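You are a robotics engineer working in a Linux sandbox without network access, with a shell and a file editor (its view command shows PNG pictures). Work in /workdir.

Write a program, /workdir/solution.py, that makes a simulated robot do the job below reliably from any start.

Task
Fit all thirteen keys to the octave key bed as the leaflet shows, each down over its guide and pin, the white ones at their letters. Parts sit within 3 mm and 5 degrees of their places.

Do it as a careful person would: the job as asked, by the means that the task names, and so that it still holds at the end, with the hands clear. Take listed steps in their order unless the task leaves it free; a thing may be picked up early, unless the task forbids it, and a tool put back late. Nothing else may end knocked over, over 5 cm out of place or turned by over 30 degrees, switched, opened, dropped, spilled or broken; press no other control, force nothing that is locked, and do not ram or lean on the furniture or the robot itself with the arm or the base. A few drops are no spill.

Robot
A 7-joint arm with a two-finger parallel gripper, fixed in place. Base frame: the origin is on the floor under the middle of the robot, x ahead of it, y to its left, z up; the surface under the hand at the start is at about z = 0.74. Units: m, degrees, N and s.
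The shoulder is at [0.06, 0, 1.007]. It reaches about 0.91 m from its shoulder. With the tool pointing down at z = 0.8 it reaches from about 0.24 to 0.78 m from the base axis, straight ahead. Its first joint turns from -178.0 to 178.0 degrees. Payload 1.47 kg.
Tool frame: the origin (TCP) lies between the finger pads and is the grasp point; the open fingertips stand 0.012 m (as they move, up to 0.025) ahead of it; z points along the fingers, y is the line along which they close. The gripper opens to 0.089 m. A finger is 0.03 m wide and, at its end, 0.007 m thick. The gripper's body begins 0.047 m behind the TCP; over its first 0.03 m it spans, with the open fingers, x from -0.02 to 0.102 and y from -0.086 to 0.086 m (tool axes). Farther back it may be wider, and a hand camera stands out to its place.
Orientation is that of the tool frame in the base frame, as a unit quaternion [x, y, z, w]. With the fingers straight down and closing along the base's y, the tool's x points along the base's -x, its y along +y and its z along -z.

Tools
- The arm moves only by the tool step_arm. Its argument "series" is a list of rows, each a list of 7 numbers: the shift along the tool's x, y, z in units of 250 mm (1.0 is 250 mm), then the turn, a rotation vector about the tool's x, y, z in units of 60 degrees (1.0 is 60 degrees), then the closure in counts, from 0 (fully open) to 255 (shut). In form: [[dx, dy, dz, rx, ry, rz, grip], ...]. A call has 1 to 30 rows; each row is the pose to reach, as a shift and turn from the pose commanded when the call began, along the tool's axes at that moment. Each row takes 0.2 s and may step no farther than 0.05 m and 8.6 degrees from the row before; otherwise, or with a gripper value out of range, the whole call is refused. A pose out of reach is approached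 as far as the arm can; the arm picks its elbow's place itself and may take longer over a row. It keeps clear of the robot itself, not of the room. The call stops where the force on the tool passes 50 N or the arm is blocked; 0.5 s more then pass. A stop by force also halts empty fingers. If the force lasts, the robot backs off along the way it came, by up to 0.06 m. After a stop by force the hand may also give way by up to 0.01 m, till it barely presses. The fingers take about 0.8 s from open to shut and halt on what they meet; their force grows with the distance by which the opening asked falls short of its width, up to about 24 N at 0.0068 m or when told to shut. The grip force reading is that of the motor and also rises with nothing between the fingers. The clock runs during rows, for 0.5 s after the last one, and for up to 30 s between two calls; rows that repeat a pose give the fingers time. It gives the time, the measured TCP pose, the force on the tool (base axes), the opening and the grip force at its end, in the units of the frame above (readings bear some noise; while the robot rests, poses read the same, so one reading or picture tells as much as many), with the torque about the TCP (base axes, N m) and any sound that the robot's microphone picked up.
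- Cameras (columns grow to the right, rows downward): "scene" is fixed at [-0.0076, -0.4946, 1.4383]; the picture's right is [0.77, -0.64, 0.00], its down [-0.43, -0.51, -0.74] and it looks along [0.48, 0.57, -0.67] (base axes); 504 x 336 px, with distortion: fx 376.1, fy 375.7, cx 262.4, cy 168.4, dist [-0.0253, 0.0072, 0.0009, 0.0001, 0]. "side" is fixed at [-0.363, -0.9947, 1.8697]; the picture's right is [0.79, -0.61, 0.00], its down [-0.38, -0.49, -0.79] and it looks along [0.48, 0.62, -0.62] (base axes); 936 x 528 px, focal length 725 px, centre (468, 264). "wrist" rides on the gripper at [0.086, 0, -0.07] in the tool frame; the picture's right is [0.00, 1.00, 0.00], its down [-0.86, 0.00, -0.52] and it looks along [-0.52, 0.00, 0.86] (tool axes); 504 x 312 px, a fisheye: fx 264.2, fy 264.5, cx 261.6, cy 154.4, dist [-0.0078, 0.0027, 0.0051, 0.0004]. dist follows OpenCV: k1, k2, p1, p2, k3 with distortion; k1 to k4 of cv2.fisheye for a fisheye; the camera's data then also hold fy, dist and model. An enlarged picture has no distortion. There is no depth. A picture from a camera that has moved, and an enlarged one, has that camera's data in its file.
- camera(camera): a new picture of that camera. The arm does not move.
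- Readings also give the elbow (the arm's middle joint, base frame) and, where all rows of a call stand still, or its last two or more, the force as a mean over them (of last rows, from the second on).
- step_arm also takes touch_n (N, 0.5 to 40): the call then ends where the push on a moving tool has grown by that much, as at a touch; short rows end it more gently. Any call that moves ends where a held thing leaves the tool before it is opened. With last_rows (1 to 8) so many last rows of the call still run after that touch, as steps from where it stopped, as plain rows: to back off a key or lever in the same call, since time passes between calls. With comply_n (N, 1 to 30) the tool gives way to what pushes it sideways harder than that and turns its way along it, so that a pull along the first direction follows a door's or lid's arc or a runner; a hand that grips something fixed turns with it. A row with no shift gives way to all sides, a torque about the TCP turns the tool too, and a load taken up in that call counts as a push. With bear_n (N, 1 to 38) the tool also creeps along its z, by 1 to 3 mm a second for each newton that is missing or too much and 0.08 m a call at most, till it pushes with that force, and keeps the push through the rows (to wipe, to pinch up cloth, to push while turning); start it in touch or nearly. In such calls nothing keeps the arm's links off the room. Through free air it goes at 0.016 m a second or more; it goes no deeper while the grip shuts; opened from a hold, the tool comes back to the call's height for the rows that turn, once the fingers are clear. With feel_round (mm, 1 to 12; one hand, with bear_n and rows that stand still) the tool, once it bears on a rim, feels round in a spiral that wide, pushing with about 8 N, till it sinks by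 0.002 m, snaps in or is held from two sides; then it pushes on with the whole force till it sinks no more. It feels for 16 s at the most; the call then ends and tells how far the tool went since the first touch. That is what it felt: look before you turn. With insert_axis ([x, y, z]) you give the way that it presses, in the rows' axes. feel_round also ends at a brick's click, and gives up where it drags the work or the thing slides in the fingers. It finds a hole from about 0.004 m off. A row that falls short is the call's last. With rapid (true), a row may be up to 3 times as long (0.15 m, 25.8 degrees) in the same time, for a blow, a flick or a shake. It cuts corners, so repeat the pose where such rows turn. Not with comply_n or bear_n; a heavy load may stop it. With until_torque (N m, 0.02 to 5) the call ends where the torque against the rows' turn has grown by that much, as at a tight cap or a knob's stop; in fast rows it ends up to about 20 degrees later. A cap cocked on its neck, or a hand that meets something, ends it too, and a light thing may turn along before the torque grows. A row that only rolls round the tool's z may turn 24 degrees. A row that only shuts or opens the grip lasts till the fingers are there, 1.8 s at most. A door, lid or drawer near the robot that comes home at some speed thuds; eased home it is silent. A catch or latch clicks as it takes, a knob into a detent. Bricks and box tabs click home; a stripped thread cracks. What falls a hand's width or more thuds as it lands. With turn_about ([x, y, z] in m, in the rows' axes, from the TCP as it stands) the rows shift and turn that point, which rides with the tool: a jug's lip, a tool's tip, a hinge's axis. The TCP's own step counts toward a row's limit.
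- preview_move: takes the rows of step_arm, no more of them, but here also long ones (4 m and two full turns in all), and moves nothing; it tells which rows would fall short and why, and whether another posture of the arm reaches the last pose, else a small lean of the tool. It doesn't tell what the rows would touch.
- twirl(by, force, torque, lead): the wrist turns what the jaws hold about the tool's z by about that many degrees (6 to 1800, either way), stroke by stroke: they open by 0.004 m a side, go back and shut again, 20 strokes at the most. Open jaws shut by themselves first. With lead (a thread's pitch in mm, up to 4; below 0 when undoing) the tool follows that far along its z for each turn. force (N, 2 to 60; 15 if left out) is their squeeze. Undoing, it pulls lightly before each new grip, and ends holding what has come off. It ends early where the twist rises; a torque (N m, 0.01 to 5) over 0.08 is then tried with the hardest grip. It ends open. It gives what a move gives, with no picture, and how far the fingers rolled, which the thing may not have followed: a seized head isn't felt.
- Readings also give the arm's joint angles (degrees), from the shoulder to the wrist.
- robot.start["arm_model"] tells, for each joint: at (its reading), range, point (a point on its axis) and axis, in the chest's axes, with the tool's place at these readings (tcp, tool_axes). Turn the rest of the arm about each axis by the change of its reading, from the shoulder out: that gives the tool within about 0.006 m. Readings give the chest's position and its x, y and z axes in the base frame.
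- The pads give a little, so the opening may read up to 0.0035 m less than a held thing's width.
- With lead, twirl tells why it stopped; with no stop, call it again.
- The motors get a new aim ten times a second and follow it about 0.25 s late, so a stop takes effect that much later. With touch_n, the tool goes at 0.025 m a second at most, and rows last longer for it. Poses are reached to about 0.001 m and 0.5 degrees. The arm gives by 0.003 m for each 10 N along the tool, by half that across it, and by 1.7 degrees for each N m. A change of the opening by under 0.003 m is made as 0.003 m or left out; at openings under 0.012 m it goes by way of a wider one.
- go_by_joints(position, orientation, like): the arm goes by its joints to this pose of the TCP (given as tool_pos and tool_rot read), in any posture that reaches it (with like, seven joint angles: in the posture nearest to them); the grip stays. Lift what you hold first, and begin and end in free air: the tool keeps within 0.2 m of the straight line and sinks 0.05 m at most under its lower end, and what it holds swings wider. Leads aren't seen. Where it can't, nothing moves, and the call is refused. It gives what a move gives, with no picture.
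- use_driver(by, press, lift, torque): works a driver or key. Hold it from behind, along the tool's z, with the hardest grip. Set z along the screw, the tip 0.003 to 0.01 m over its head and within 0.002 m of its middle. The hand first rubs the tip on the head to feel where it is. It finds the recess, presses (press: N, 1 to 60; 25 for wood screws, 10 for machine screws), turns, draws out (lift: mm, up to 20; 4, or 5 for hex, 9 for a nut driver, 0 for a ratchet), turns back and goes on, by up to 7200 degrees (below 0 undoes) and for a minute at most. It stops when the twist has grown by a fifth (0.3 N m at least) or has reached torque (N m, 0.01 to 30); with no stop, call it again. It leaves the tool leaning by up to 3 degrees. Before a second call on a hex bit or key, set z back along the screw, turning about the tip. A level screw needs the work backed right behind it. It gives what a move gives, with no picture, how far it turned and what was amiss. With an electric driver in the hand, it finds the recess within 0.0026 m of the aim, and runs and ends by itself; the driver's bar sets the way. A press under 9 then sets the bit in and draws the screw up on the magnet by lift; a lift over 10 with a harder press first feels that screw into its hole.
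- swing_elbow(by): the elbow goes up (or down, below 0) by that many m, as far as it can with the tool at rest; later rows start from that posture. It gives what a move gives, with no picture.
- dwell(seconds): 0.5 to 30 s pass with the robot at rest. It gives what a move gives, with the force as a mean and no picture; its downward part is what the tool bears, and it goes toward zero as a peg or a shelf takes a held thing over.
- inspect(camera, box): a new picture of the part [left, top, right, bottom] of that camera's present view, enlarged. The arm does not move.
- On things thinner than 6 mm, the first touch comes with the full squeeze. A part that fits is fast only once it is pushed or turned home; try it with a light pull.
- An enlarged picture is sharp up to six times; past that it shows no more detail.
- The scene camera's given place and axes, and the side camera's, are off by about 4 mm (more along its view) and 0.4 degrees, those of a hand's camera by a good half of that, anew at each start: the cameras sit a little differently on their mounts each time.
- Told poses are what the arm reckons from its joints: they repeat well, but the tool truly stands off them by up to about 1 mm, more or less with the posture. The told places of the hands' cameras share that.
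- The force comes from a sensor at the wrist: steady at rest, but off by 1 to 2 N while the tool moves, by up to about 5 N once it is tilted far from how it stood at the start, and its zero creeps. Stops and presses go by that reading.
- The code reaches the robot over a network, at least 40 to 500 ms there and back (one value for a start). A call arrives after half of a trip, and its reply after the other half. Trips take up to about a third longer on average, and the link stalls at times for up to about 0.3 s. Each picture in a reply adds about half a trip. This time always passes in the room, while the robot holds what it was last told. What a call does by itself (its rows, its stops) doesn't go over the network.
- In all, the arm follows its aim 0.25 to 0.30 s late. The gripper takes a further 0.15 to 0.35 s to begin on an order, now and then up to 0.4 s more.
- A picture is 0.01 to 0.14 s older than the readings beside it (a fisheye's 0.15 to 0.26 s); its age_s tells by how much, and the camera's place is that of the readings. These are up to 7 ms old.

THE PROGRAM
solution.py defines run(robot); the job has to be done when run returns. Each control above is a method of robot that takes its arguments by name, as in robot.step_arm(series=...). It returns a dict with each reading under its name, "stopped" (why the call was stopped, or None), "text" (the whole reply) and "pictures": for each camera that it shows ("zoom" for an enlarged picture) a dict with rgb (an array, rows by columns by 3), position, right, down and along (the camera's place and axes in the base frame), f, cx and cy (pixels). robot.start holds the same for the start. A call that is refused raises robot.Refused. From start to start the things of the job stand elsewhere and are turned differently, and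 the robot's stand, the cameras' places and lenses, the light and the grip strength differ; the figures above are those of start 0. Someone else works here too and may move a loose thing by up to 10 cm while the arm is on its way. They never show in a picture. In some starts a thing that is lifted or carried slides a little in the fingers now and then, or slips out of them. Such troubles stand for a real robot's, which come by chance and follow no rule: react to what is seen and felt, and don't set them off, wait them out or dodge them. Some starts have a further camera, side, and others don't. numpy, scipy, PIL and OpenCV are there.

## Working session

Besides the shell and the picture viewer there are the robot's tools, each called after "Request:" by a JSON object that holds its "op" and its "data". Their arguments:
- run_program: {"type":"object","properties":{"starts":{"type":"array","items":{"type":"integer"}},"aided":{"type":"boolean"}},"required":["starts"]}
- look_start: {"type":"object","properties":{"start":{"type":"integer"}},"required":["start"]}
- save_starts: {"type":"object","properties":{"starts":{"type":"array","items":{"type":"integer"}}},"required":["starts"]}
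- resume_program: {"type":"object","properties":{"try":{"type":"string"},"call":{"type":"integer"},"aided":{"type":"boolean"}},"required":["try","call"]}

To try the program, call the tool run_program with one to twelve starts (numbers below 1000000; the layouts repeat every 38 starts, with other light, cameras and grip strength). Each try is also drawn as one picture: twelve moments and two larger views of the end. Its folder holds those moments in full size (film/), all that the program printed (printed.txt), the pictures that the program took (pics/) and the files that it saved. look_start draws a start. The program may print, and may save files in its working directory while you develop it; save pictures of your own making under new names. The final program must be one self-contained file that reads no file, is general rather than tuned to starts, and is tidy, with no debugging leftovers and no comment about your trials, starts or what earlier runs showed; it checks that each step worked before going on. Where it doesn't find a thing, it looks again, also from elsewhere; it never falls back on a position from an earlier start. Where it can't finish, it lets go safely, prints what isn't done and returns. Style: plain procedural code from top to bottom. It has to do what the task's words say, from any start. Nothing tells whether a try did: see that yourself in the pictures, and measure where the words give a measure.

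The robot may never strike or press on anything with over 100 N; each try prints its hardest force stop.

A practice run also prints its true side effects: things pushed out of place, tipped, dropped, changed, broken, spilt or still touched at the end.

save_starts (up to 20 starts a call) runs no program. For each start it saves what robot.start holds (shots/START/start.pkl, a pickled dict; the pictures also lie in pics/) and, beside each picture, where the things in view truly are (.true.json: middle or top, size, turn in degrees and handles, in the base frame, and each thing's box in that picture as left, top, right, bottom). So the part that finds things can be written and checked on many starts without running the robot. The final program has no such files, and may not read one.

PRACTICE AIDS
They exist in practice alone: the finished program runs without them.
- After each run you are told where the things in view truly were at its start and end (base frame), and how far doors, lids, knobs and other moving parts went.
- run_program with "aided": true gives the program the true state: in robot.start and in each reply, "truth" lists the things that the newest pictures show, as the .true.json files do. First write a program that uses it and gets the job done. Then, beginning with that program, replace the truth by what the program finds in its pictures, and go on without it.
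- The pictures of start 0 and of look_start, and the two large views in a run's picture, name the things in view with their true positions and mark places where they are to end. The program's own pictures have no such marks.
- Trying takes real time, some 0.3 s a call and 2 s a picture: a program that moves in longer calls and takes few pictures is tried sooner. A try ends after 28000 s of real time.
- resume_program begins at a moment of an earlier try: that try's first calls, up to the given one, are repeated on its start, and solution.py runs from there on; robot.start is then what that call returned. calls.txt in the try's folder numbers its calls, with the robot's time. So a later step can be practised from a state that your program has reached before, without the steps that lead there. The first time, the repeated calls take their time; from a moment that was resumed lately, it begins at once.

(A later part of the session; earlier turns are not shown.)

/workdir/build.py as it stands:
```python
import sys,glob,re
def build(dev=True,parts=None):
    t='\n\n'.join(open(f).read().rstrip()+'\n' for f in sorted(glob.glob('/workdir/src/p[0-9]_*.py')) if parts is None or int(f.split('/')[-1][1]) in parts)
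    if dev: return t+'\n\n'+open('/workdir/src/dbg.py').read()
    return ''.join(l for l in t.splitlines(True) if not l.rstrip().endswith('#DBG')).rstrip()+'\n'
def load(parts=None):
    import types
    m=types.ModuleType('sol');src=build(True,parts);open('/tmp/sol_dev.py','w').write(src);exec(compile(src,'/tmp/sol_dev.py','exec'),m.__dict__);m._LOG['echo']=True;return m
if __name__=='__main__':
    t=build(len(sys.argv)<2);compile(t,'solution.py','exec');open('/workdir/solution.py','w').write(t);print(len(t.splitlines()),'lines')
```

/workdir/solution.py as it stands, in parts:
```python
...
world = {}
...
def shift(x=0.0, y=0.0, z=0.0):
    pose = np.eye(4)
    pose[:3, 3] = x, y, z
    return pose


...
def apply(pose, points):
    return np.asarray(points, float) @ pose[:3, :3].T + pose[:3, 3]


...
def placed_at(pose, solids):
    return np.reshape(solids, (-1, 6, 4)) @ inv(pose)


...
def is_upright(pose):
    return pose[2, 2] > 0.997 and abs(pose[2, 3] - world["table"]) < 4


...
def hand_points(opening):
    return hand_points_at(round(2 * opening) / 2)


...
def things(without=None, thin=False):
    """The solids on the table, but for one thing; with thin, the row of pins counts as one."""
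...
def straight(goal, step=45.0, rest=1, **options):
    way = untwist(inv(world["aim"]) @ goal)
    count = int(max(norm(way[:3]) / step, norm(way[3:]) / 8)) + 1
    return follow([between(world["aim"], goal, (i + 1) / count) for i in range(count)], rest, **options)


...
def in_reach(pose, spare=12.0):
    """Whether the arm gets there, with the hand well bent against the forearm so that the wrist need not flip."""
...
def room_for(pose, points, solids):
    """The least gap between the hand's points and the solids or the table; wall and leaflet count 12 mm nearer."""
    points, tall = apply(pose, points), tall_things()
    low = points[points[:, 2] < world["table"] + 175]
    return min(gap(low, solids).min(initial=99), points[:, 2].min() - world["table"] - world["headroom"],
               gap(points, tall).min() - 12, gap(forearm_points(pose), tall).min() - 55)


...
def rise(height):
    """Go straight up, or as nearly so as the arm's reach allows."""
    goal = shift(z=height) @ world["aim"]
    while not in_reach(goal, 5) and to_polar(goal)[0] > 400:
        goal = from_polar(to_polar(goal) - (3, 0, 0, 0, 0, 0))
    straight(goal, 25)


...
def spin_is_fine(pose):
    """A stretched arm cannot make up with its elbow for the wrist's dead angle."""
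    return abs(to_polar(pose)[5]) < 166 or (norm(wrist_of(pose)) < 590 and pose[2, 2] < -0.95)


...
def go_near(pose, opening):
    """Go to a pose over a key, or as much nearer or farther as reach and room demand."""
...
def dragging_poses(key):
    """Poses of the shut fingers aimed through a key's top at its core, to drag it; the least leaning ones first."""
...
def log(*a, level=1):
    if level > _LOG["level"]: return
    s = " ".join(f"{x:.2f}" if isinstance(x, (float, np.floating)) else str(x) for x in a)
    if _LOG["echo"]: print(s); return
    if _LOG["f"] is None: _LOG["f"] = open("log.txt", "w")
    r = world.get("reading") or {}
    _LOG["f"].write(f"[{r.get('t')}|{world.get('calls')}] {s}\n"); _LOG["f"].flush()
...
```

```bash
cd /workdir; grep -v "bar \|kept\|  key\|gone" runs/037_start72/log.txt | cut -c1-220 | head -60
```

```text
[635.9|1] follow 2 {} miss [ 0. -0.  0. -0.  0. -0.] q [76.2, 25.6, 7.3, 84.4, -9.0, 39.5, 10.7] F [-1.2, 1.0, -1.1] [-0.08, -0.17, -0.09] op 0.09 
[635.9|1] travel [ 713.65   81.43 1032.66   -2.7   -30.88   -5.  ] 2 1
[637.3|2] follow 3 {} miss [ 0.09 -0.07  0.25  0.25  0.04 -0.09] q [76.2, 25.6, 7.3, 84.4, -9.0, 39.5, 10.7] F [-1.2, 1.0, -1.0] [-0.07, -0.18, -0.1] op 0.09 
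[637.3|2]   miss [ 0.09 -0.07  0.25  0.25  0.04 -0.09] [76.2, 25.6, 7.3, 84.4, -9.0, 39.5, 10.7]
[637.3|3] keys [('high C', 0.97, 136, 789, 135), ('high C', 0.98, 136, 789, 135)]
[637.3|3] ===== high C
[637.3|3] NOTE push True [790.65  84.16 777.94  12.32 -32.88 -29.44] [ 35.31 -35.4    0.  ]
[637.3|3] travel [790.65  84.16 819.94  12.32 -32.88 -29.44] 2 6
[641.9|4] follow 8 {} miss [ 0.47  1.2  -0.63 -0.04  0.22 -0.03] q [71.8, 57.4, 16.2, 70.2, 5.4, 21.7, 17.6] F [-1.6, 1.0, -1.3] [-0.05, -0.18, -0.11] op 0.00 
[641.9|4]   miss [ 0.47  1.2  -0.63 -0.04  0.22 -0.03] [71.8, 57.4, 16.2, 70.2, 5.4, 21.7, 17.6]
[642.9|5] follow 1 {} miss [ 0.52  0.99 -0.86 -0.01  0.23 -0.08] q [71.8, 58.2, 16.2, 70.0, 5.4, 21.1, 17.4] F [-1.6, 1.2, -1.4] [-0.06, -0.17, -0.1] op 0.00 
[645.1|6] follow 6 {'touch_n': 3} miss [ 3.95 -2.99 -5.85  0.01  0.13  0.01] q [72.0, 61.6, 16.3, 68.5, 5.2, 19.3, 16.7] F [-1.4, 1.1, -1.0] [-0.05, -0.18, -0.11] op 0.00 stopped in row 6: the force on the tool changed b
[646.2|7] follow 2 {} miss [ 2.63 -1.41 -2.21  0.14  0.19 -0.04] q [72.0, 61.7, 16.4, 68.5, 5.2, 19.1, 16.6] F [-1.8, 0.4, 1.7] [-0.09, -0.16, -0.1] op 0.00 
[649.2|8] follow 5 {'touch_n': 6} miss [ 2.7  -1.62 -2.66  0.44  0.56 -0.05] q [67.5, 57.9, 16.8, 71.6, 5.4, 28.1, 14.8] F [-2.3, 1.9, 3.0] [-0.04, -0.13, -0.1] op 0.00 
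[650.4|9] follow 2 {} miss [ 3.12 -0.15 -3.42  0.07  0.5  -0.03] q [68.0, 58.3, 16.5, 70.6, 5.2, 28.6, 15.2] F [-0.8, -0.4, 2.6] [-0.06, -0.17, -0.08] op 0.00 
[651.9|10] follow 4 {} miss [-0.44  0.73  0.46  0.02  0.35 -0.01] q [67.8, 51.6, 16.5, 71.2, 5.2, 34.7, 17.2] F [-1.7, 0.5, -1.1] [-0.02, -0.2, -0.09] op 0.00 
[653.7|11] follow 5 {} miss [-0.18  0.65  0.38  0.02  0.35 -0.01] q [67.9, 46.4, 16.5, 66.9, 4.8, 43.7, 19.5] F [-1.2, 0.8, -1.5] [-0.04, -0.14, -0.06] op 0.00 
[653.7|11] travel [ 677.44   82.23 1032.66   -3.13  -30.84   -5.8 ] 2 6
[656.0|12] follow 8 {} miss [-0.7  -0.25  0.   -0.1   0.07 -0.02] q [72.1, 18.3, 12.5, 95.2, -12.3, 36.5, 14.4] F [-1.4, 1.1, -0.9] [-0.1, -0.19, -0.1] op 0.09 
[656.0|12]   miss [-0.7  -0.25  0.   -0.1   0.07 -0.02] [72.1, 18.3, 12.5, 95.2, -12.3, 36.5, 14.4]
[656.0|13] keys [('high C', 0.99, 168, 755, 140)]
[656.0|13] ===== high C
[656.0|13] grip high C 18.00 [ -0.   -35.35  33.51 110.4  110.4  -29.58] 32.60
[656.0|13] travel [793.17  80.49 857.65 -15.08 -25.92 149.74] 4 28
[663.8|14] follow 30 {} miss [-0.74 -0.65  0.14  0.05 -0.24  0.22] q [72.5, 60.9, 23.1, 53.9, -48.4, 48.7, -123.2] F [-1.1, 1.3, -0.5] [-0.14, -0.18, -0.12] op 0.03 
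[663.8|14]   miss [-0.74 -0.65  0.14  0.05 -0.24  0.22] [72.5, 60.9, 23.1, 53.9, -48.4, 48.7, -123.2]
[663.8|15] confirm high C [array([0.94, 0.5 ])] [ 0.25  0.44 -0.49  0.03  0.    0.02]
[663.8|15] travel [792.96  80.52 814.14 -15.07 -25.89 149.73] 2 2
[665.8|16] follow 4 {} miss [-0.41 -0.26  0.4  -0.11 -0.18 -0.24] q [72.8, 64.3, 21.7, 54.5, -50.0, 44.7, -121.3] F [-1.2, 1.2, -0.4] [-0.15, -0.19, -0.11] op 0.03 
[665.8|16]   miss [-0.41 -0.26  0.4  -0.11 -0.18 -0.24] [72.8, 64.3, 21.7, 54.5, -50.0, 44.7, -121.3]
[666.7|17] follow 1 {} miss [-0.32  0.28 -0.34 -0.11 -0.18 -0.24] q [73.0, 65.0, 21.4, 54.4, -50.3, 44.2, -120.8] F [-1.0, 1.0, -0.5] [-0.11, -0.16, -0.1] op 0.03 
[669.0|18] follow 4 {'touch_n': 3} miss [ 0.1  -0.21 -0.13 -0.11 -0.18 -0.24] q [73.6, 68.4, 20.1, 53.4, -51.3, 41.7, -119.4] F [-1.1, 0.9, -0.4] [-0.11, -0.18, -0.1] op 0.03 
[670.8|19] follow 3 {} miss [ 0.1  -0.21 -0.13 -0.11 -0.18 -0.24] q [73.5, 68.4, 20.1, 53.4, -51.3, 41.7, -119.4] F [-1.2, 1.3, -0.1] [-0.18, -0.15, -0.13] op 0.02 
[670.8|19] gripped 22.40 22.60 28.10 [ 0.1  -0.21 -0.13 -0.11 -0.18 -0.24]
[672.6|20] follow 5 {} miss [ 0.06  0.65 -0.33 -0.11 -0.18 -0.24] q [72.6, 60.5, 23.1, 54.3, -48.1, 48.6, -123.7] F [-1.0, 1.1, -0.5] [-0.13, -0.17, -0.11] op 0.02 
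[672.6|20] lay down at [239.86 585.9  739.44   0.     0.   -62.07]
[672.6|20] travel [588.48  75.36 860.98  22.17  20.37 -47.43] 2 35
[678.8|21] follow 27 {} miss [-0.02  0.02  0.51  0.    0.02 -0.21] q [62.9, 50.4, 16.2, 61.0, 0.8, 80.2, -0.1] F [0.4, -1.1, -1.2] [0.1, 0.08, -0.06] op 0.02 
[681.5|22] follow 10 {} miss [ 0.06  0.06  0.63  0.02  0.13 -0.11] q [61.8, 51.0, 10.4, 60.2, 11.5, 92.0, 40.1] F [0.6, -1.0, -1.3] [0.09, 0.15, -0.11] op 0.02 
[681.5|22]   miss [ 0.06  0.06  0.63  0.02  0.13 -0.11] [61.8, 51.0, 10.4, 60.2, 11.5, 92.0, 40.1]
[681.5|23] in hand high C 0.89 [-0.06 -1.43 -0.01 -0.05  0.   -0.04] free 0.92 [ 0.02 -1.37 -0.24  0.02  0.   -0.02]
[681.5|23] SLID 0.95 [-0.04 -1.65 -0.15 -0.17  0.   -0.06]
[683.3|24] follow 1 {} miss [ 0.21  0.08 -0.2   0.05 -0.03 -0.06] q [61.8, 52.2, 10.3, 60.4, 11.4, 90.7, 39.6] F [0.8, -1.3, -1.0] [0.12, 0.16, -0.12] op 0.02 
[687.4|25] follow 10 {'touch_n': 6} miss [-4.83  0.2  -7.69  0.08 -0.14 -0.07] q [63.3, 57.4, 7.7, 63.0, 12.8, 83.4, 36.7] F [0.1, -1.3, 0.4] [0.02, 0.15, -0.07] op 0.02 stopped in row 10: the force on the tool changed b
[687.4|25] laid [-0.32 -0.32 -0.01]
[689.1|26] follow 3 {} miss [-0.27  0.25  0.04  0.08 -0.14 -0.07] q [63.3, 57.3, 7.7, 63.0, 12.8, 83.4, 36.7] F [0.5, -1.1, -0.8] [0.1, 0.11, -0.1] op 0.03 
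[690.7|27] follow 4 {} miss [ 0.28  0.13  0.19  0.08 -0.14 -0.07] q [62.9, 52.4, 8.4, 60.4, 12.8, 90.7, 38.8] F [0.6, -1.3, -1.3] [0.11, 0.16, -0.11] op 0.03 
[690.7|27] ===== high C
[690.7|27] grip high C 0.00 [ -0.   -48.    36.9  127.28 127.28   0.  ] 32.60
[690.7|27] travel [579.55  76.31 861.33  -0.     0.   -48.38] 2 5
[692.9|28] follow 7 {} miss [ 0.14  0.3  -0.17  0.31 -0.28 -0.08] q [73.7, 26.9, 2.9, 98.7, -1.1, 54.4, 48.9] F [-0.2, -0.2, -0.8] [0.03, -0.05, -0.01] op 0.03 
[692.9|28]   miss [ 0.14  0.3  -0.17  0.31 -0.28 -0.08] [73.7, 26.9, 2.9, 98.7, -1.1, 54.4, 48.9]
[692.9|29] confirm high C [array([1. , 0.5])] [ 0.24  0.75 -0.3   0.   -0.    0.09]
[692.9|29] travel [579.82  76.24 818.03  -0.    -0.   -48.21] 2 2
[694.8|30] follow 4 {} miss [ 0.6   0.28  0.33 -0.05 -0.25  0.01] q [73.6, 31.0, 2.9, 100.1, -1.7, 49.2, 49.2] F [-0.2, -0.2, -0.6] [0.02, -0.04, 0.0] op 0.03 
[694.8|30]   miss [ 0.6   0.28  0.33 -0.05 -0.25  0.01] [73.6, 31.0, 2.9, 100.1, -1.7, 49.2, 49.2]
[695.8|31] follow 1 {} miss [-0.1  -0.54  0.03 -0.03 -0.37  0.01] q [73.7, 31.7, 2.9, 100.3, -1.8, 48.2, 49.3] F [-0.4, -0.3, -0.7] [0.04, -0.07, 0.01] op 0.03 
[698.1|32] follow 4 {'touch_n': 3} miss [-0.11  0.13 -0.17 -0.03 -0.37  0.01] q [73.7, 35.1, 2.9, 101.1, -2.1, 44.1, 49.5] F [-0.1, -0.2, -0.2] [0.02, -0.02, 0.01] op 0.03 
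[700.1|33] follow 3 {} miss [-0.11  0.13 -0.27  0.06 -0.23  0.01] q [73.7, 35.1, 2.9, 101.1, -2.1, 44.0, 49.5] F [0.0, -0.1, -0.2] [0.01, -0.04, 0.0] op 0.02 
[700.1|33] gripped 22.80 22.60 27.80 [-0.11  0.13 -0.27  0.06 -0.23  0.01]
```

```bash
cd /workdir; cat > src/stress_wall.py <<'EOF'
_take, _run, _S = take, run, {"done": 0, "last": -1}
def take(key):
    rng = _S["rng"]
    if world["wall"] is not None and is_upright(key["pose"]) and _S["last"] != len(world["fitted"]):
        wall = world["wall"]
        n, d = wall[0, 2, :3].copy(), wall[0, 2, 3] - 10
        e = (apply(key["pose"], key["model"]["skin"]) @ n + d).min()
        if e < 135:
            _S["last"] = len(world["fitted"])
            way = -n * max(0, e - rng.uniform(2, 25))
            world["wall"] = placed_at(shift(*-7 * n), wall)
            solids, points = things(key, thin=True), hand_points(0)
            for start in dragging_poses(key):
                poses = [shift(*way * s) @ start for s in (1, .5, 0)] + [shift(z=45) @ start, shift(*way + (0, 0, 45)) @ start]
                if all(in_reach(p, 6) and spin_is_fine(p) and room_for(p, points, solids) > 1 for p in poses):
                    log("NOTE STRESS to the wall", key["model"]["name"], e, way)
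                    go_near(shift(z=45) @ start, 0)
                    straight(shift(z=30) @ start)
                    straight(start, 7, touch_n=3)
                    straight(shift(z=-3) @ world["aim"])
                    straight(shift(*way) @ world["aim"], 14, touch_n=6)
                    rise(45)
                    straight(shift(*-way * .7 + (0, 0, 30)) @ world["aim"])
                    break
            world["wall"] = wall
    _take(key)
def run(robot):
    _S["rng"] = np.random.default_rng(int(np.asarray(robot.start["pictures"]["wrist"]["rgb"]).sum()))
    _run(robot)
EOF
python3 build.py; cat src/stress_wall.py >> solution.py
```

```text
2190 lines
```

Request:
{"op": "run_program", "data": {"starts": [34,17,29,12,24,21], "aided": true}}

```text
start 34: the program ran to its end; ended at 1117 s after 599 calls; force stops 0; side effects: none; picture: runs/038_start34/film.png
truly, at the start (base frame, m): octave key bed middle [0.4, 0.506, 0.762], turned -44.0 degrees; low c note key middle [0.408, 0.288, 0.75], turned -40.0 degrees; d note key middle [0.17, 0.488, 0.75], turned -49.0 degrees; e note key middle [0.522, 0.426, 0.75], turned -46.0 degrees; f note key middle [0.468, 0.177, 0.75], turned -29.0 degrees; g note key middle [0.287, 0.638, 0.75], turned -21.0 degrees; a note key middle [0.591, 0.297, 0.75], turned -142.0 degrees; b note key middle [0.08, 0.647, 0.75], turned -94.0 degrees; high c note key middle [0.187, 0.789, 0.75], turned 140.0 degrees; sharp key middle [0.21, 0.709, 0.755], turned -40.0 degrees; sharp key middle [0.134, 0.55, 0.755], turned -52.0 degrees; sharp key middle [0.613, 0.456, 0.755], turned -49.0 degrees; sharp key middle [0.68, 0.409, 0.755], turned 37.0 degrees; sharp key middle [0.425, 0.235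, 0.755], turned -36.0 degrees
truly, at the end (base frame, m): octave key bed middle [0.4, 0.506, 0.762], turned -44.0 degrees; low c note key middle [0.331, 0.553, 0.77], turned -43.0 degrees; d note key middle [0.348, 0.537, 0.77], turned -43.0 degrees; e note key middle [0.365, 0.52, 0.77], turned -44.0 degrees; f note key middle [0.382, 0.504, 0.77], turned -43.0 degrees; g note key middle [0.399, 0.488, 0.77], turned -44.0 degrees; a note key middle [0.416, 0.471, 0.77], turned -43.0 degrees; b note key middle [0.433, 0.455, 0.77], turned -43.0 degrees; high c note key middle [0.451, 0.439, 0.77], turned -43.0 degrees; sharp key middle [0.425, 0.498, 0.775], turned -44.0 degrees; sharp key middle [0.375, 0.545, 0.775], turned -43.0 degrees; sharp key middle [0.405, 0.517, 0.775], turned -43.0 degrees; sharp key middle [0.445, 0.479, 0.775], turned -44.0 degrees; sharp key middle [0.355, 0.565, 0.775], turned -44.0 degrees; key module leaflet middle [0.539, 0.748, 0.873], turned -41.0 degrees
truly, parts that move: notebook cover turns from 0 (shut) to 178 (open) degrees: -0 at the start, -0 to -0 on the way, -0 at the end

start 17: the program ran to its end; ended at 869 s after 468 calls; force stops 0; side effects: none; picture: runs/038_start17/film.png
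truly, at the start (base frame, m): octave key bed middle [0.375, 0.469, 0.762], turned 134.0 degrees; low c note key middle [0.324, 0.231, 0.75], turned -45.0 degrees; d note key middle [0.151, 0.403, 0.75], turned -44.0 degrees; e note key middle [0.522, 0.391, 0.75], turned -41.0 degrees; f note key middle [0.498, 0.152, 0.75], turned -47.0 degrees; g note key middle [0.287, 0.604, 0.75], turned -60.0 degrees; a note key middle [0.567, 0.292, 0.75], turned -52.0 degrees; b note key middle [0.084, 0.58, 0.75], turned -47.0 degrees; high c note key middle [0.221, 0.78, 0.75], turned -14.0 degrees; sharp key middle [0.216, 0.641, 0.755], turned -47.0 degrees; sharp key middle [0.114, 0.484, 0.755], turned -18.0 degrees; sharp key middle [0.505, 0.294, 0.755], turned -48.0 degrees; sharp key middle [0.613, 0.212, 0.755], turned -40.0 degrees; sharp key middle [0.334, 0.188, 0.755], turned 130.0 degrees
truly, at the end (base frame, m): octave key bed middle [0.375, 0.469, 0.762], turned 134.0 degrees; low c note key middle [0.443, 0.42, 0.77], turned 134.0 degrees; d note key middle [0.427, 0.436, 0.77], turned 135.0 degrees; e note key middle [0.41, 0.453, 0.77], turned 134.0 degrees; f note key middle [0.393, 0.47, 0.77], turned 134.0 degrees; g note key middle [0.377, 0.487, 0.77], turned 134.0 degrees; a note key middle [0.36, 0.504, 0.77], turned 134.0 degrees; b note key middle [0.344, 0.52, 0.77], turned 134.0 degrees; high c note key middle [0.327, 0.537, 0.77], turned 134.0 degrees; sharp key middle [0.369, 0.458, 0.775], turned 134.0 degrees; sharp key middle [0.351, 0.478, 0.775], turned 134.0 degrees; sharp key middle [0.332, 0.497, 0.775], turned 134.0 degrees; sharp key middle [0.419, 0.409, 0.775], turned 135.0 degrees; sharp key middle [0.399, 0.429, 0.775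], turned 134.0 degrees; key module leaflet middle [0.63, 0.589, 0.873], turned -49.0 degrees
truly, parts that move: notebook cover turns from 0 (shut) to 178 (open) degrees: -0 at the start, -0 to -0 on the way, -0 at the end

start 29: the program ran to its end; ended at 762 s after 463 calls; force stops 0; side effects: none; picture: runs/038_start29/film.png
truly, at the start (base frame, m): octave key bed middle [0.403, 0.515, 0.762], turned -38.0 degrees; low c note key middle [0.413, 0.291, 0.75], turned -45.0 degrees; d note key middle [0.175, 0.446, 0.75], turned -12.0 degrees; e note key middle [0.549, 0.429, 0.75], turned -48.0 degrees; f note key middle [0.549, 0.2, 0.75], turned -38.0 degrees; g note key middle [0.247, 0.603, 0.75], turned -49.0 degrees; a note key middle [0.588, 0.333, 0.75], turned -37.0 degrees; b note key middle [0.046, 0.601, 0.75], turned 9.0 degrees; high c note key middle [0.153, 0.708, 0.75], turned 141.0 degrees; sharp key middle [0.249, 0.68, 0.755], turned -31.0 degrees; sharp key middle [0.14, 0.557, 0.755], turned -45.0 degrees; sharp key middle [0.578, 0.405, 0.755], turned -46.0 degrees; sharp key middle [0.737, 0.435, 0.755], turned -117.0 degrees; sharp key middle [0.452, 0.21, 0.755], turned -58.0 degrees
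truly, at the end (base frame, m): octave key bed middle [0.403, 0.515, 0.762], turned -38.0 degrees; low c note key middle [0.33, 0.556, 0.77], turned -38.0 degrees; d note key middle [0.348, 0.541, 0.77], turned -38.0 degrees; e note key middle [0.367, 0.527, 0.77], turned -38.0 degrees; f note key middle [0.385, 0.512, 0.77], turned -38.0 degrees; g note key middle [0.404, 0.497, 0.77], turned -38.0 degrees; a note key middle [0.423, 0.482, 0.77], turned -38.0 degrees; b note key middle [0.441, 0.468, 0.77], turned -38.0 degrees; high c note key middle [0.459, 0.454, 0.77], turned -38.0 degrees; sharp key middle [0.353, 0.57, 0.775], turned -38.0 degrees; sharp key middle [0.407, 0.527, 0.775], turned -38.0 degrees; sharp key middle [0.376, 0.552, 0.775], turned -38.0 degrees; sharp key middle [0.45, 0.493, 0.775], turned -38.0 degrees; sharp key middle [0.429, 0.51, 0.775], turned -38.0 degrees; key module leaflet middle [0.603, 0.716, 0.873], turned -44.0 degrees
truly, parts that move: notebook cover turns from 0 (shut) to 178 (open) degrees: -0 at the start, -0 to -0 on the way, -0 at the end

start 12: the program ran to its end; ended at 928 s after 546 calls; force stops 0; side effects: none; picture: runs/038_start12/film.png
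truly, at the start (base frame, m): octave key bed middle [0.352, 0.456, 0.762], turned 132.0 degrees; low c note key middle [0.358, 0.231, 0.75], turned 129.0 degrees; d note key middle [0.129, 0.481, 0.75], turned -62.0 degrees; e note key middle [0.522, 0.405, 0.75], turned -47.0 degrees; f note key middle [0.433, 0.166, 0.75], turned 132.0 degrees; g note key middle [0.273, 0.609, 0.75], turned 132.0 degrees; a note key middle [0.605, 0.338, 0.75], turned -43.0 degrees; b note key middle [0.02, 0.597, 0.75], turned 150.0 degrees; high c note key middle [0.181, 0.749, 0.75], turned 68.0 degrees; sharp key middle [0.252, 0.661, 0.755], turned -48.0 degrees; sharp key middle [0.056, 0.497, 0.755], turned -36.0 degrees; sharp key middle [0.619, 0.408, 0.755], turned 134.0 degrees; sharp key middle [0.691, 0.32, 0.755], turned 108.0 degrees; sharp key middle [0.295, 0.254, 0.755], turned -29.0 degrees
truly, at the end (base frame, m): octave key bed middle [0.352, 0.456, 0.762], turned 132.0 degrees; low c note key middle [0.418, 0.405, 0.77], turned 132.0 degrees; d note key middle [0.402, 0.422, 0.77], turned 132.0 degrees; e note key middle [0.386, 0.439, 0.77], turned 133.0 degrees; f note key middle [0.37, 0.457, 0.77], turned 132.0 degrees; g note key middle [0.354, 0.474, 0.77], turned 133.0 degrees; a note key middle [0.339, 0.492, 0.77], turned 132.0 degrees; b note key middle [0.323, 0.509, 0.77], turned 133.0 degrees; high c note key middle [0.307, 0.526, 0.77], turned 132.0 degrees; sharp key middle [0.347, 0.446, 0.775], turned 132.0 degrees; sharp key middle [0.375, 0.416, 0.775], turned 132.0 degrees; sharp key middle [0.328, 0.466, 0.775], turned 132.0 degrees; sharp key middle [0.309, 0.486, 0.775], turned 132.0 degrees; sharp key middle [0.394, 0.395,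 0.775], turned 132.0 degrees; key module leaflet middle [0.547, 0.687, 0.873], turned -42.0 degrees
truly, parts that move: notebook cover turns from 0 (shut) to 178 (open) degrees: -0 at the start, -0 to -0 on the way, -0 at the end

start 24: the program ran to its end; ended at 838 s after 473 calls; force stops 0; side effects: none; picture: runs/038_start24/film.png
truly, at the start (base frame, m): octave key bed middle [0.339, 0.458, 0.762], turned 44.0 degrees; low c note key middle [0.344, 0.239, 0.75], turned -55.0 degrees; d note key middle [0.167, 0.366, 0.75], turned 38.0 degrees; e note key middle [0.52, 0.399, 0.75], turned -51.0 degrees; f note key middle [0.432, 0.126, 0.75], turned -52.0 degrees; g note key middle [0.201, 0.549, 0.75], turned -63.0 degrees; a note key middle [0.666, 0.438, 0.75], turned -48.0 degrees; b note key middle [0.016, 0.583, 0.75], turned 167.0 degrees; high c note key middle [0.167, 0.71, 0.75], turned -50.0 degrees; sharp key middle [0.191, 0.642, 0.755], turned -25.0 degrees; sharp key middle [0.052, 0.496, 0.755], turned -27.0 degrees; sharp key middle [0.519, 0.272, 0.755], turned 135.0 degrees; sharp key middle [0.683, 0.336, 0.755], turned -20.0 degrees; sharp key middle [0.441, 0.232, 0.755], turned -45.0 degrees
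truly, at the end (base frame, m): octave key bed middle [0.339, 0.458, 0.762], turned 44.0 degrees; low c note key middle [0.29, 0.391, 0.77], turned 44.0 degrees; d note key middle [0.306, 0.407, 0.77], turned 44.0 degrees; e note key middle [0.323, 0.423, 0.77], turned 44.0 degrees; f note key middle [0.341, 0.44, 0.77], turned 44.0 degrees; g note key middle [0.357, 0.456, 0.77], turned 44.0 degrees; a note key middle [0.374, 0.472, 0.77], turned 44.0 degrees; b note key middle [0.391, 0.489, 0.77], turned 44.0 degrees; high c note key middle [0.408, 0.505, 0.77], turned 44.0 degrees; sharp key middle [0.328, 0.464, 0.775], turned 44.0 degrees; sharp key middle [0.299, 0.434, 0.775], turned 44.0 degrees; sharp key middle [0.348, 0.483, 0.775], turned 44.0 degrees; sharp key middle [0.279, 0.415, 0.775], turned 45.0 degrees; sharp key middle [0.368, 0.501, 0.775], turned 44.0 degrees; key module leaflet middle [0.53, 0.705, 0.873], turned -51.0 degrees
truly, parts that move: notebook cover turns from 0 (shut) to 178 (open) degrees: -0 at the start, -0 to -0 on the way, -0 at the end

start 21: the program ran to its end; ended at 1053 s after 593 calls; force stops 0; side effects: none; picture: runs/038_start21/film.png
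truly, at the start (base frame, m): octave key bed middle [0.404, 0.096, 0.762], turned 178.0 degrees; low c note key middle [0.348, -0.088, 0.75], turned -97.0 degrees; d note key middle [0.343, 0.246, 0.75], turned -93.0 degrees; e note key middle [0.519, -0.072, 0.75], turned -85.0 degrees; f note key middle [0.343, -0.235, 0.75], turned 69.0 degrees; g note key middle [0.516, 0.249, 0.75], turned -92.0 degrees; a note key middle [0.519, -0.203, 0.75], turned -108.0 degrees; b note key middle [0.339, 0.406, 0.75], turned 170.0 degrees; high c note key middle [0.526, 0.412, 0.75], turned 51.0 degrees; sharp key middle [0.527, 0.308, 0.755], turned -99.0 degrees; sharp key middle [0.372, 0.289, 0.755], turned -83.0 degrees; sharp key middle [0.594, -0.133, 0.755], turned 94.0 degrees; sharp key middle [0.548, -0.284, 0.755], turned 100.0 degrees; sharp key middle [0.367, -0.13, 0.755], turned -90.0 degrees; notebook cover middle [0.547, -0.543, 0.767], turned to -0.0 degrees (shut 0.0, open 178.0); blue notebook middle [0.547, -0.542, 0.758], turned -92.0 degrees
truly, at the end (base frame, m): octave key bed middle [0.404, 0.096, 0.762], turned 178.0 degrees; low c note key middle [0.487, 0.108, 0.77], turned 178.0 degrees; d note key middle [0.463, 0.108, 0.77], turned 178.0 degrees; e note key middle [0.44, 0.109, 0.77], turned 178.0 degrees; f note key middle [0.416, 0.11, 0.77], turned 179.0 degrees; g note key middle [0.393, 0.111, 0.77], turned 178.0 degrees; a note key middle [0.369, 0.111, 0.77], turned 178.0 degrees; b note key middle [0.346, 0.112, 0.77], turned 179.0 degrees; high c note key middle [0.322, 0.112, 0.77], turned 178.0 degrees; sharp key middle [0.353, 0.087, 0.775], turned 178.0 degrees; sharp key middle [0.38, 0.086, 0.775], turned 178.0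 degrees; sharp key middle [0.407, 0.085, 0.775], turned 178.0 degrees; sharp key middle [0.449, 0.084, 0.775], turned 178.0 degrees; sharp key middle [0.477, 0.084, 0.775], turned 179.0 degrees; key module leaflet middle [0.73, 0.139, 0.873], turned -96.0 degrees
truly, parts that move: notebook cover turns from 0 (shut) to 178 (open) degrees: -0 at the start, -0 to -0 on the way, -0 at the end
```

```bash
cd /workdir; for d in runs/038_*; do echo "## $d"; cat $d/printed.txt; grep -h "NOTE\|TROUBLE\|lay down\|TEXT\|touch on" $d/log.txt | cut -c1-170 | head -50; done
```

```text
## runs/038_start12
[213.8|130] lay down at [191.89 615.52 739.5    0.     0.   -57.09]
[294.4|177] lay down at [191.89 615.52 739.5    0.     0.   -57.09]
[634.7|395] NOTE STRESS to the wall B 49.68 [-24.13  24.24  -0.  ]
[660.3|406] TROUBLE the key is not where it was
[682.5|419] NOTE look round B 4 0.91 [  21.01  600.06  750.13 -107.76   32.6   108.62]
[708.5|426] lay down at [151.89 535.52 750.8   42.69  82.46 -42.69]
[734.9|440] lay down at [431.89 295.52 814.5    7.07 123.92 123.92]
[773.4|454] lay down at [471.89 335.52 739.5    0.     0.   -50.83]
[829.6|489] NOTE STRESS to the wall high C 13.19 [-3.19  3.2  -0.  ]
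[863.4|507] lay down at [251.89 595.52 739.5    0.     0.   -62.86]
## runs/038_start17
[633.1|345] NOTE STRESS to the wall B 131.07 [-84.74  85.35  -0.  ]
[657.2|355] TROUBLE the key is not where it was
[682.2|365] lay down at [254.22 588.37 739.47   0.     0.   -63.27]
[740.2|398] NOTE STRESS to the wall high C 51.19 [-25.02  25.2   -0.  ]
[760.3|408] TROUBLE the key is not where it was
[779.8|419] lay down at [254.22 588.37 739.47   0.     0.   -63.27]
## runs/038_start21
[176.9|100] TROUBLE the key sits badly in the fingers
[176.9|100] lay down at [ 364.19 -164.22  738.56    0.      0.    106.64]
[284.1|165] TROUBLE the key slipped out of the fingers
[308.2|181] NOTE look round sharp 4 0.83 [351.9  273.85 742.61 -68.91 -65.74 -72.33]
[333.1|191] lay down at [364.19 -44.22 788.96  73.    63.15  63.15]
[365.0|204] TROUBLE the key slipped out of the fingers
[394.4|222] NOTE look round sharp 4 0.95 [ 444.42  -50.9   768.81 -124.4  -129.7    -0.2 ]
[430.1|238] NOTE look round sharp 4 0.97 [444.33 -50.72 768.99 124.6  129.84  -0.25]
[455.6|246] lay down at [ 384.19 -144.22  788.96   88.56  -18.81  -18.81]
[495.8|262] lay down at [ 364.19 -164.22  738.56   -0.     -0.   -118.36]
[825.8|464] TROUBLE the key slipped out of the fingers
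[839.9|474] NOTE look round A 4 0.96 [ 518.57 -201.93  738.32    0.2     0.31 -108.82]
[893.4|501] NOTE STRESS to the wall B 9.39 [ 0.    1.46 -0.  ]
[921.6|516] lay down at [384.19 275.78 738.56  -0.    -0.   -94.61]
[977.9|551] NOTE STRESS to the wall high C 23.43 [ 0.    4.71 -0.  ]
## runs/038_start24
[134.1|74] TROUBLE the key sits badly in the fingers
[134.1|74] lay down at [479.2  539.72 740.63   0.     0.    52.16]
[584.9|348] NOTE STRESS to the wall B 37.41 [-19.48  19.38  -0.  ]
[608.4|358] TROUBLE the key is not where it was
[639.1|370] TROUBLE the key slipped out of the fingers
[657.3|380] NOTE look round B 4 0.96 [ 13.62 594.35 740.53  -0.94  -0.41 168.9 ]
[682.4|387] lay down at [199.2  559.72 740.63   0.     0.   -58.97]
[740.6|421] NOTE STRESS to the wall high C 84.99 [-58.03  57.73  -0.  ]
[759.5|430] TROUBLE the key is not where it was
[764.6|433] NOTE push True [772.69  85.01 775.63  12.59 -32.78 -58.98] [ 32.07 -62.22   0.  ]
## runs/038_start29
[116.8|66] TROUBLE the key slipped out of the fingers
[128.2|75] NOTE look round sharp 4 0.74 [778.38 364.52 786.86  23.98  58.72 -40.4 ]
[147.7|83] NOTE look round sharp 4 0.55 [ 709.35  521.5   833.24   13.41 -100.2   -80.05]
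[572.8|358] NOTE STRESS to the wall B 27.71 [-7.05  7.04 -0.  ]
[626.9|393] NOTE STRESS to the wall high C 70.03 [-40.9   40.85  -0.  ]
[649.7|403] TROUBLE the key is not where it was
[657.9|406] NOTE push True [745.57  85.63 774.5   12.25 -23.87 -59.41] [ 35.63 -35.08   0.  ]
[699.3|424] lay down at [264.19 615.71 739.61   0.     0.   -18.35]
## runs/038_start34
[203.1|115] NOTE STRESS to the wall sharp 134.23 [-85.75  85.55  -0.  ]
[222.0|124] TROUBLE the key is not where it was
[238.5|135] NOTE look round sharp 4 0.73 [216.8  708.42 744.52 -26.58 -85.64 -26.55]
[258.1|142] lay down at [260.76 427.37 745.52  50.42 -79.38  50.42]
[284.1|155] lay down at [260.76 407.37 790.17  59.36  82.86  82.86]
[296.9|160] TROUBLE the key slipped out of the fingers
[317.9|171] NOTE look round sharp 4 0.77 [ 283.16  333.61  744.27 -118.34  -19.32 -113.71]
[348.4|185] NOTE look round sharp 4 0.77 [ 283.43  333.63  743.18 -114.74  -18.96 -116.86]
[375.2|193] lay down at [300.76 387.37 745.52  45.3  -81.49  45.3 ]
[406.2|207] lay down at [280.76 387.37 790.17  61.34  80.41  80.41]
[449.3|222] lay down at [280.76 387.37 739.77   0.     0.    60.32]
[520.2|261] TROUBLE the key slipped out of the fingers
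[534.5|270] NOTE look round sharp 4 0.68 [679.58 415.03 738.71   1.16  -1.71  33.14]
[565.5|282] TROUBLE the key sits badly in the fingers
[565.5|282] lay down at [300.76 367.37 739.77   0.     0.    11.76]
[876.9|475] NOTE STRESS to the wall B 30.49 [-17.96  17.92  -0.  ]
[893.4|484] TROUBLE the key is not where it was
[915.1|494] lay down at [240.76 587.37 739.77   0.     0.   -62.11]
[966.1|526] NOTE STRESS to the wall high C 53.32 [-26.57  26.51  -0.  ]
[991.1|536] TROUBLE the key is not where it was
[999.2|539] NOTE push True [813.82  82.29 777.87   0.42 -33.   -59.27] [ 61.1  -66.08   0.  ]
[1043.6|558] lay down at [240.76 587.37 739.77   0.     0.   -62.11]
```

```bash
cd /workdir && python3 build.py final && python3 /tmp/lint.py | head -5; awk 'length>120' solution.py; grep -nE 'log\(|keep\(|DBG|STRESS|truth|open\(' solution.py; wc solution.py; diff solution.py tmp/final_032.py | head -120
```

```text
2091 lines
undefined set()
Counter({'bed': 33, 'held': 29, 'aim': 25, 'table': 20, 'loose': 15, 'fitted': 13, 'round': 10, 'reading': 9, 'lost': 8, 'leaflet': 6, 'mount': 5, 'bed_lost': 4, 'missed': 4, 'eye': 3, 'doubt': 3, 'robot': 3, 'closure': 3, 'wall': 3, 'mounts': 3, 'odd': 3, 'ground': 2, 'headroom': 2, 'arm': 2, 'lens': 2, 'avoid': 2})
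['# ---------------------------------------------------------------- measures', '# ---------------------------------------------------------------- poses and solids', '# ---------------------------------------------------------------- models of the things', '# ---------------------------------------------------------------- pictures', '# ---------------------------------------------------------------- fitting a model to edges', '# ---------------------------------------------------------------- finding the bed, the leaflet and the wall', '# ---------------------------------------------------------------- finding keys', '# ---------------------------------------------------------------- finding a key that has fallen', '# ---------------------------------------------------------------- moving the arm', '# ---------------------------------------------------------------- looking', '# ---------------------------------------------------------------- getting to know the table', '# ---------------------------------------------------------------- picking a key up', '# ---------------------------------------------------------------- setting a key down, and pushing one free', '# ---------------------------------------------------------------- fitting a key to the bed', '# ---------------------------------------------------------------- the job']
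345:    view["log"] = np.log(view["rgb"] + 15)
714:        key, *around = [dullness(np.log(np.median(colours(view, strip), 0) + 15)) for strip in strips]
865:    colour = np.log(colours(view, points) + 15)
 2091 12754 99487 solution.py
628c628
<     """The wall along the table's left side, just behind where the wood's warm colour ends, as a solid, or None."""
---
>     """The wall along the table's left side, where the wood's warm colour ends, as a solid, or None."""
648c648
<     return placed_at(best[1], box(-2000, 2000, 10, 500, -800, 2000)) if best[0] > 0.2 else None
---
>     return placed_at(best[1], box(-2000, 2000, 0, 500, -800, 2000)) if best[0] > 0.2 else None
1708,1722d1707
< def dragging_poses(key):
<     """Poses of the shut fingers aimed through a key's top at its core, to drag it; the least leaning ones first."""
<     core = apply(key["pose"], key["model"]["core"])
<     places = core[::2] if key["model"] is not SHARP else core[1::4]
<     choices = grid((0, 12, 24, 33, 41), spread(24, 12), spread(150, 30), range(len(places)))
<     aside = norm(places - core.mean(0), axis=1)
<     for lean, sway, spin, index in sorted(choices, key=lambda choice: norm(choice * (1, 1.2, 0.05, 0))
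<                                           + 0.4 * aside[int(choice[3])]):
<         place = places[int(index)]
<         pose = (turn("z", heading(place - SHOULDER)) @ twist((0, 0, 0, sway, -lean, 0)) @ turn("z", spin)
<                 @ turn("x", 180))
<         points = apply(pose, hand_points(0))
<         yield shift(*place - points[points[:, 2] < points[:, 2].min() + 0.5].mean(0)) @ pose
< 
< 
1732c1717
<     """A push or drag that brings a wedged or far key where it can be gripped: (first tool pose, way), or None."""
---
>     """A push that brings a wedged or far key where it can be gripped: (first tool pose, way), or None."""
1745,1747c1730
<         for start in itertools.chain(pushing_poses(key, frame), dragging_poses(key)):
<             if not in_reach(start, 6) or room_for(start, points, solids) < 1:
<                 continue
---
>         for start in pushing_poses(key, frame):
1756,1757c1739
<     """Push or drag a key that cannot be gripped where it lies to a better place."""
<     by_top = gap(apply(start, hand_points(0)), placed_at(key["pose"], key["model"]["solids"])).min() < 0
---
>     """Push a key that cannot be gripped where it lies to a better place."""
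1760,1764c1742,1743
<     above = straight(shift(z=clear_height(key, start) - 8) @ start, rest=0)
<     if above and (straight(start, 7, touch_n=3) or by_top):
<         pressed = shift(z=max(-3.5, start[2, 3] - world["aim"][2, 3])) @ world["aim"]
<         straight(pressed)
<         straight(end_of_push(pressed, way), 14, touch_n=6)
---
>     if straight(shift(z=clear_height(key, start) - 8) @ start, rest=0) and straight(start, 14, touch_n=3):
>         straight(end_of_push(start, way), 14, touch_n=6)
```

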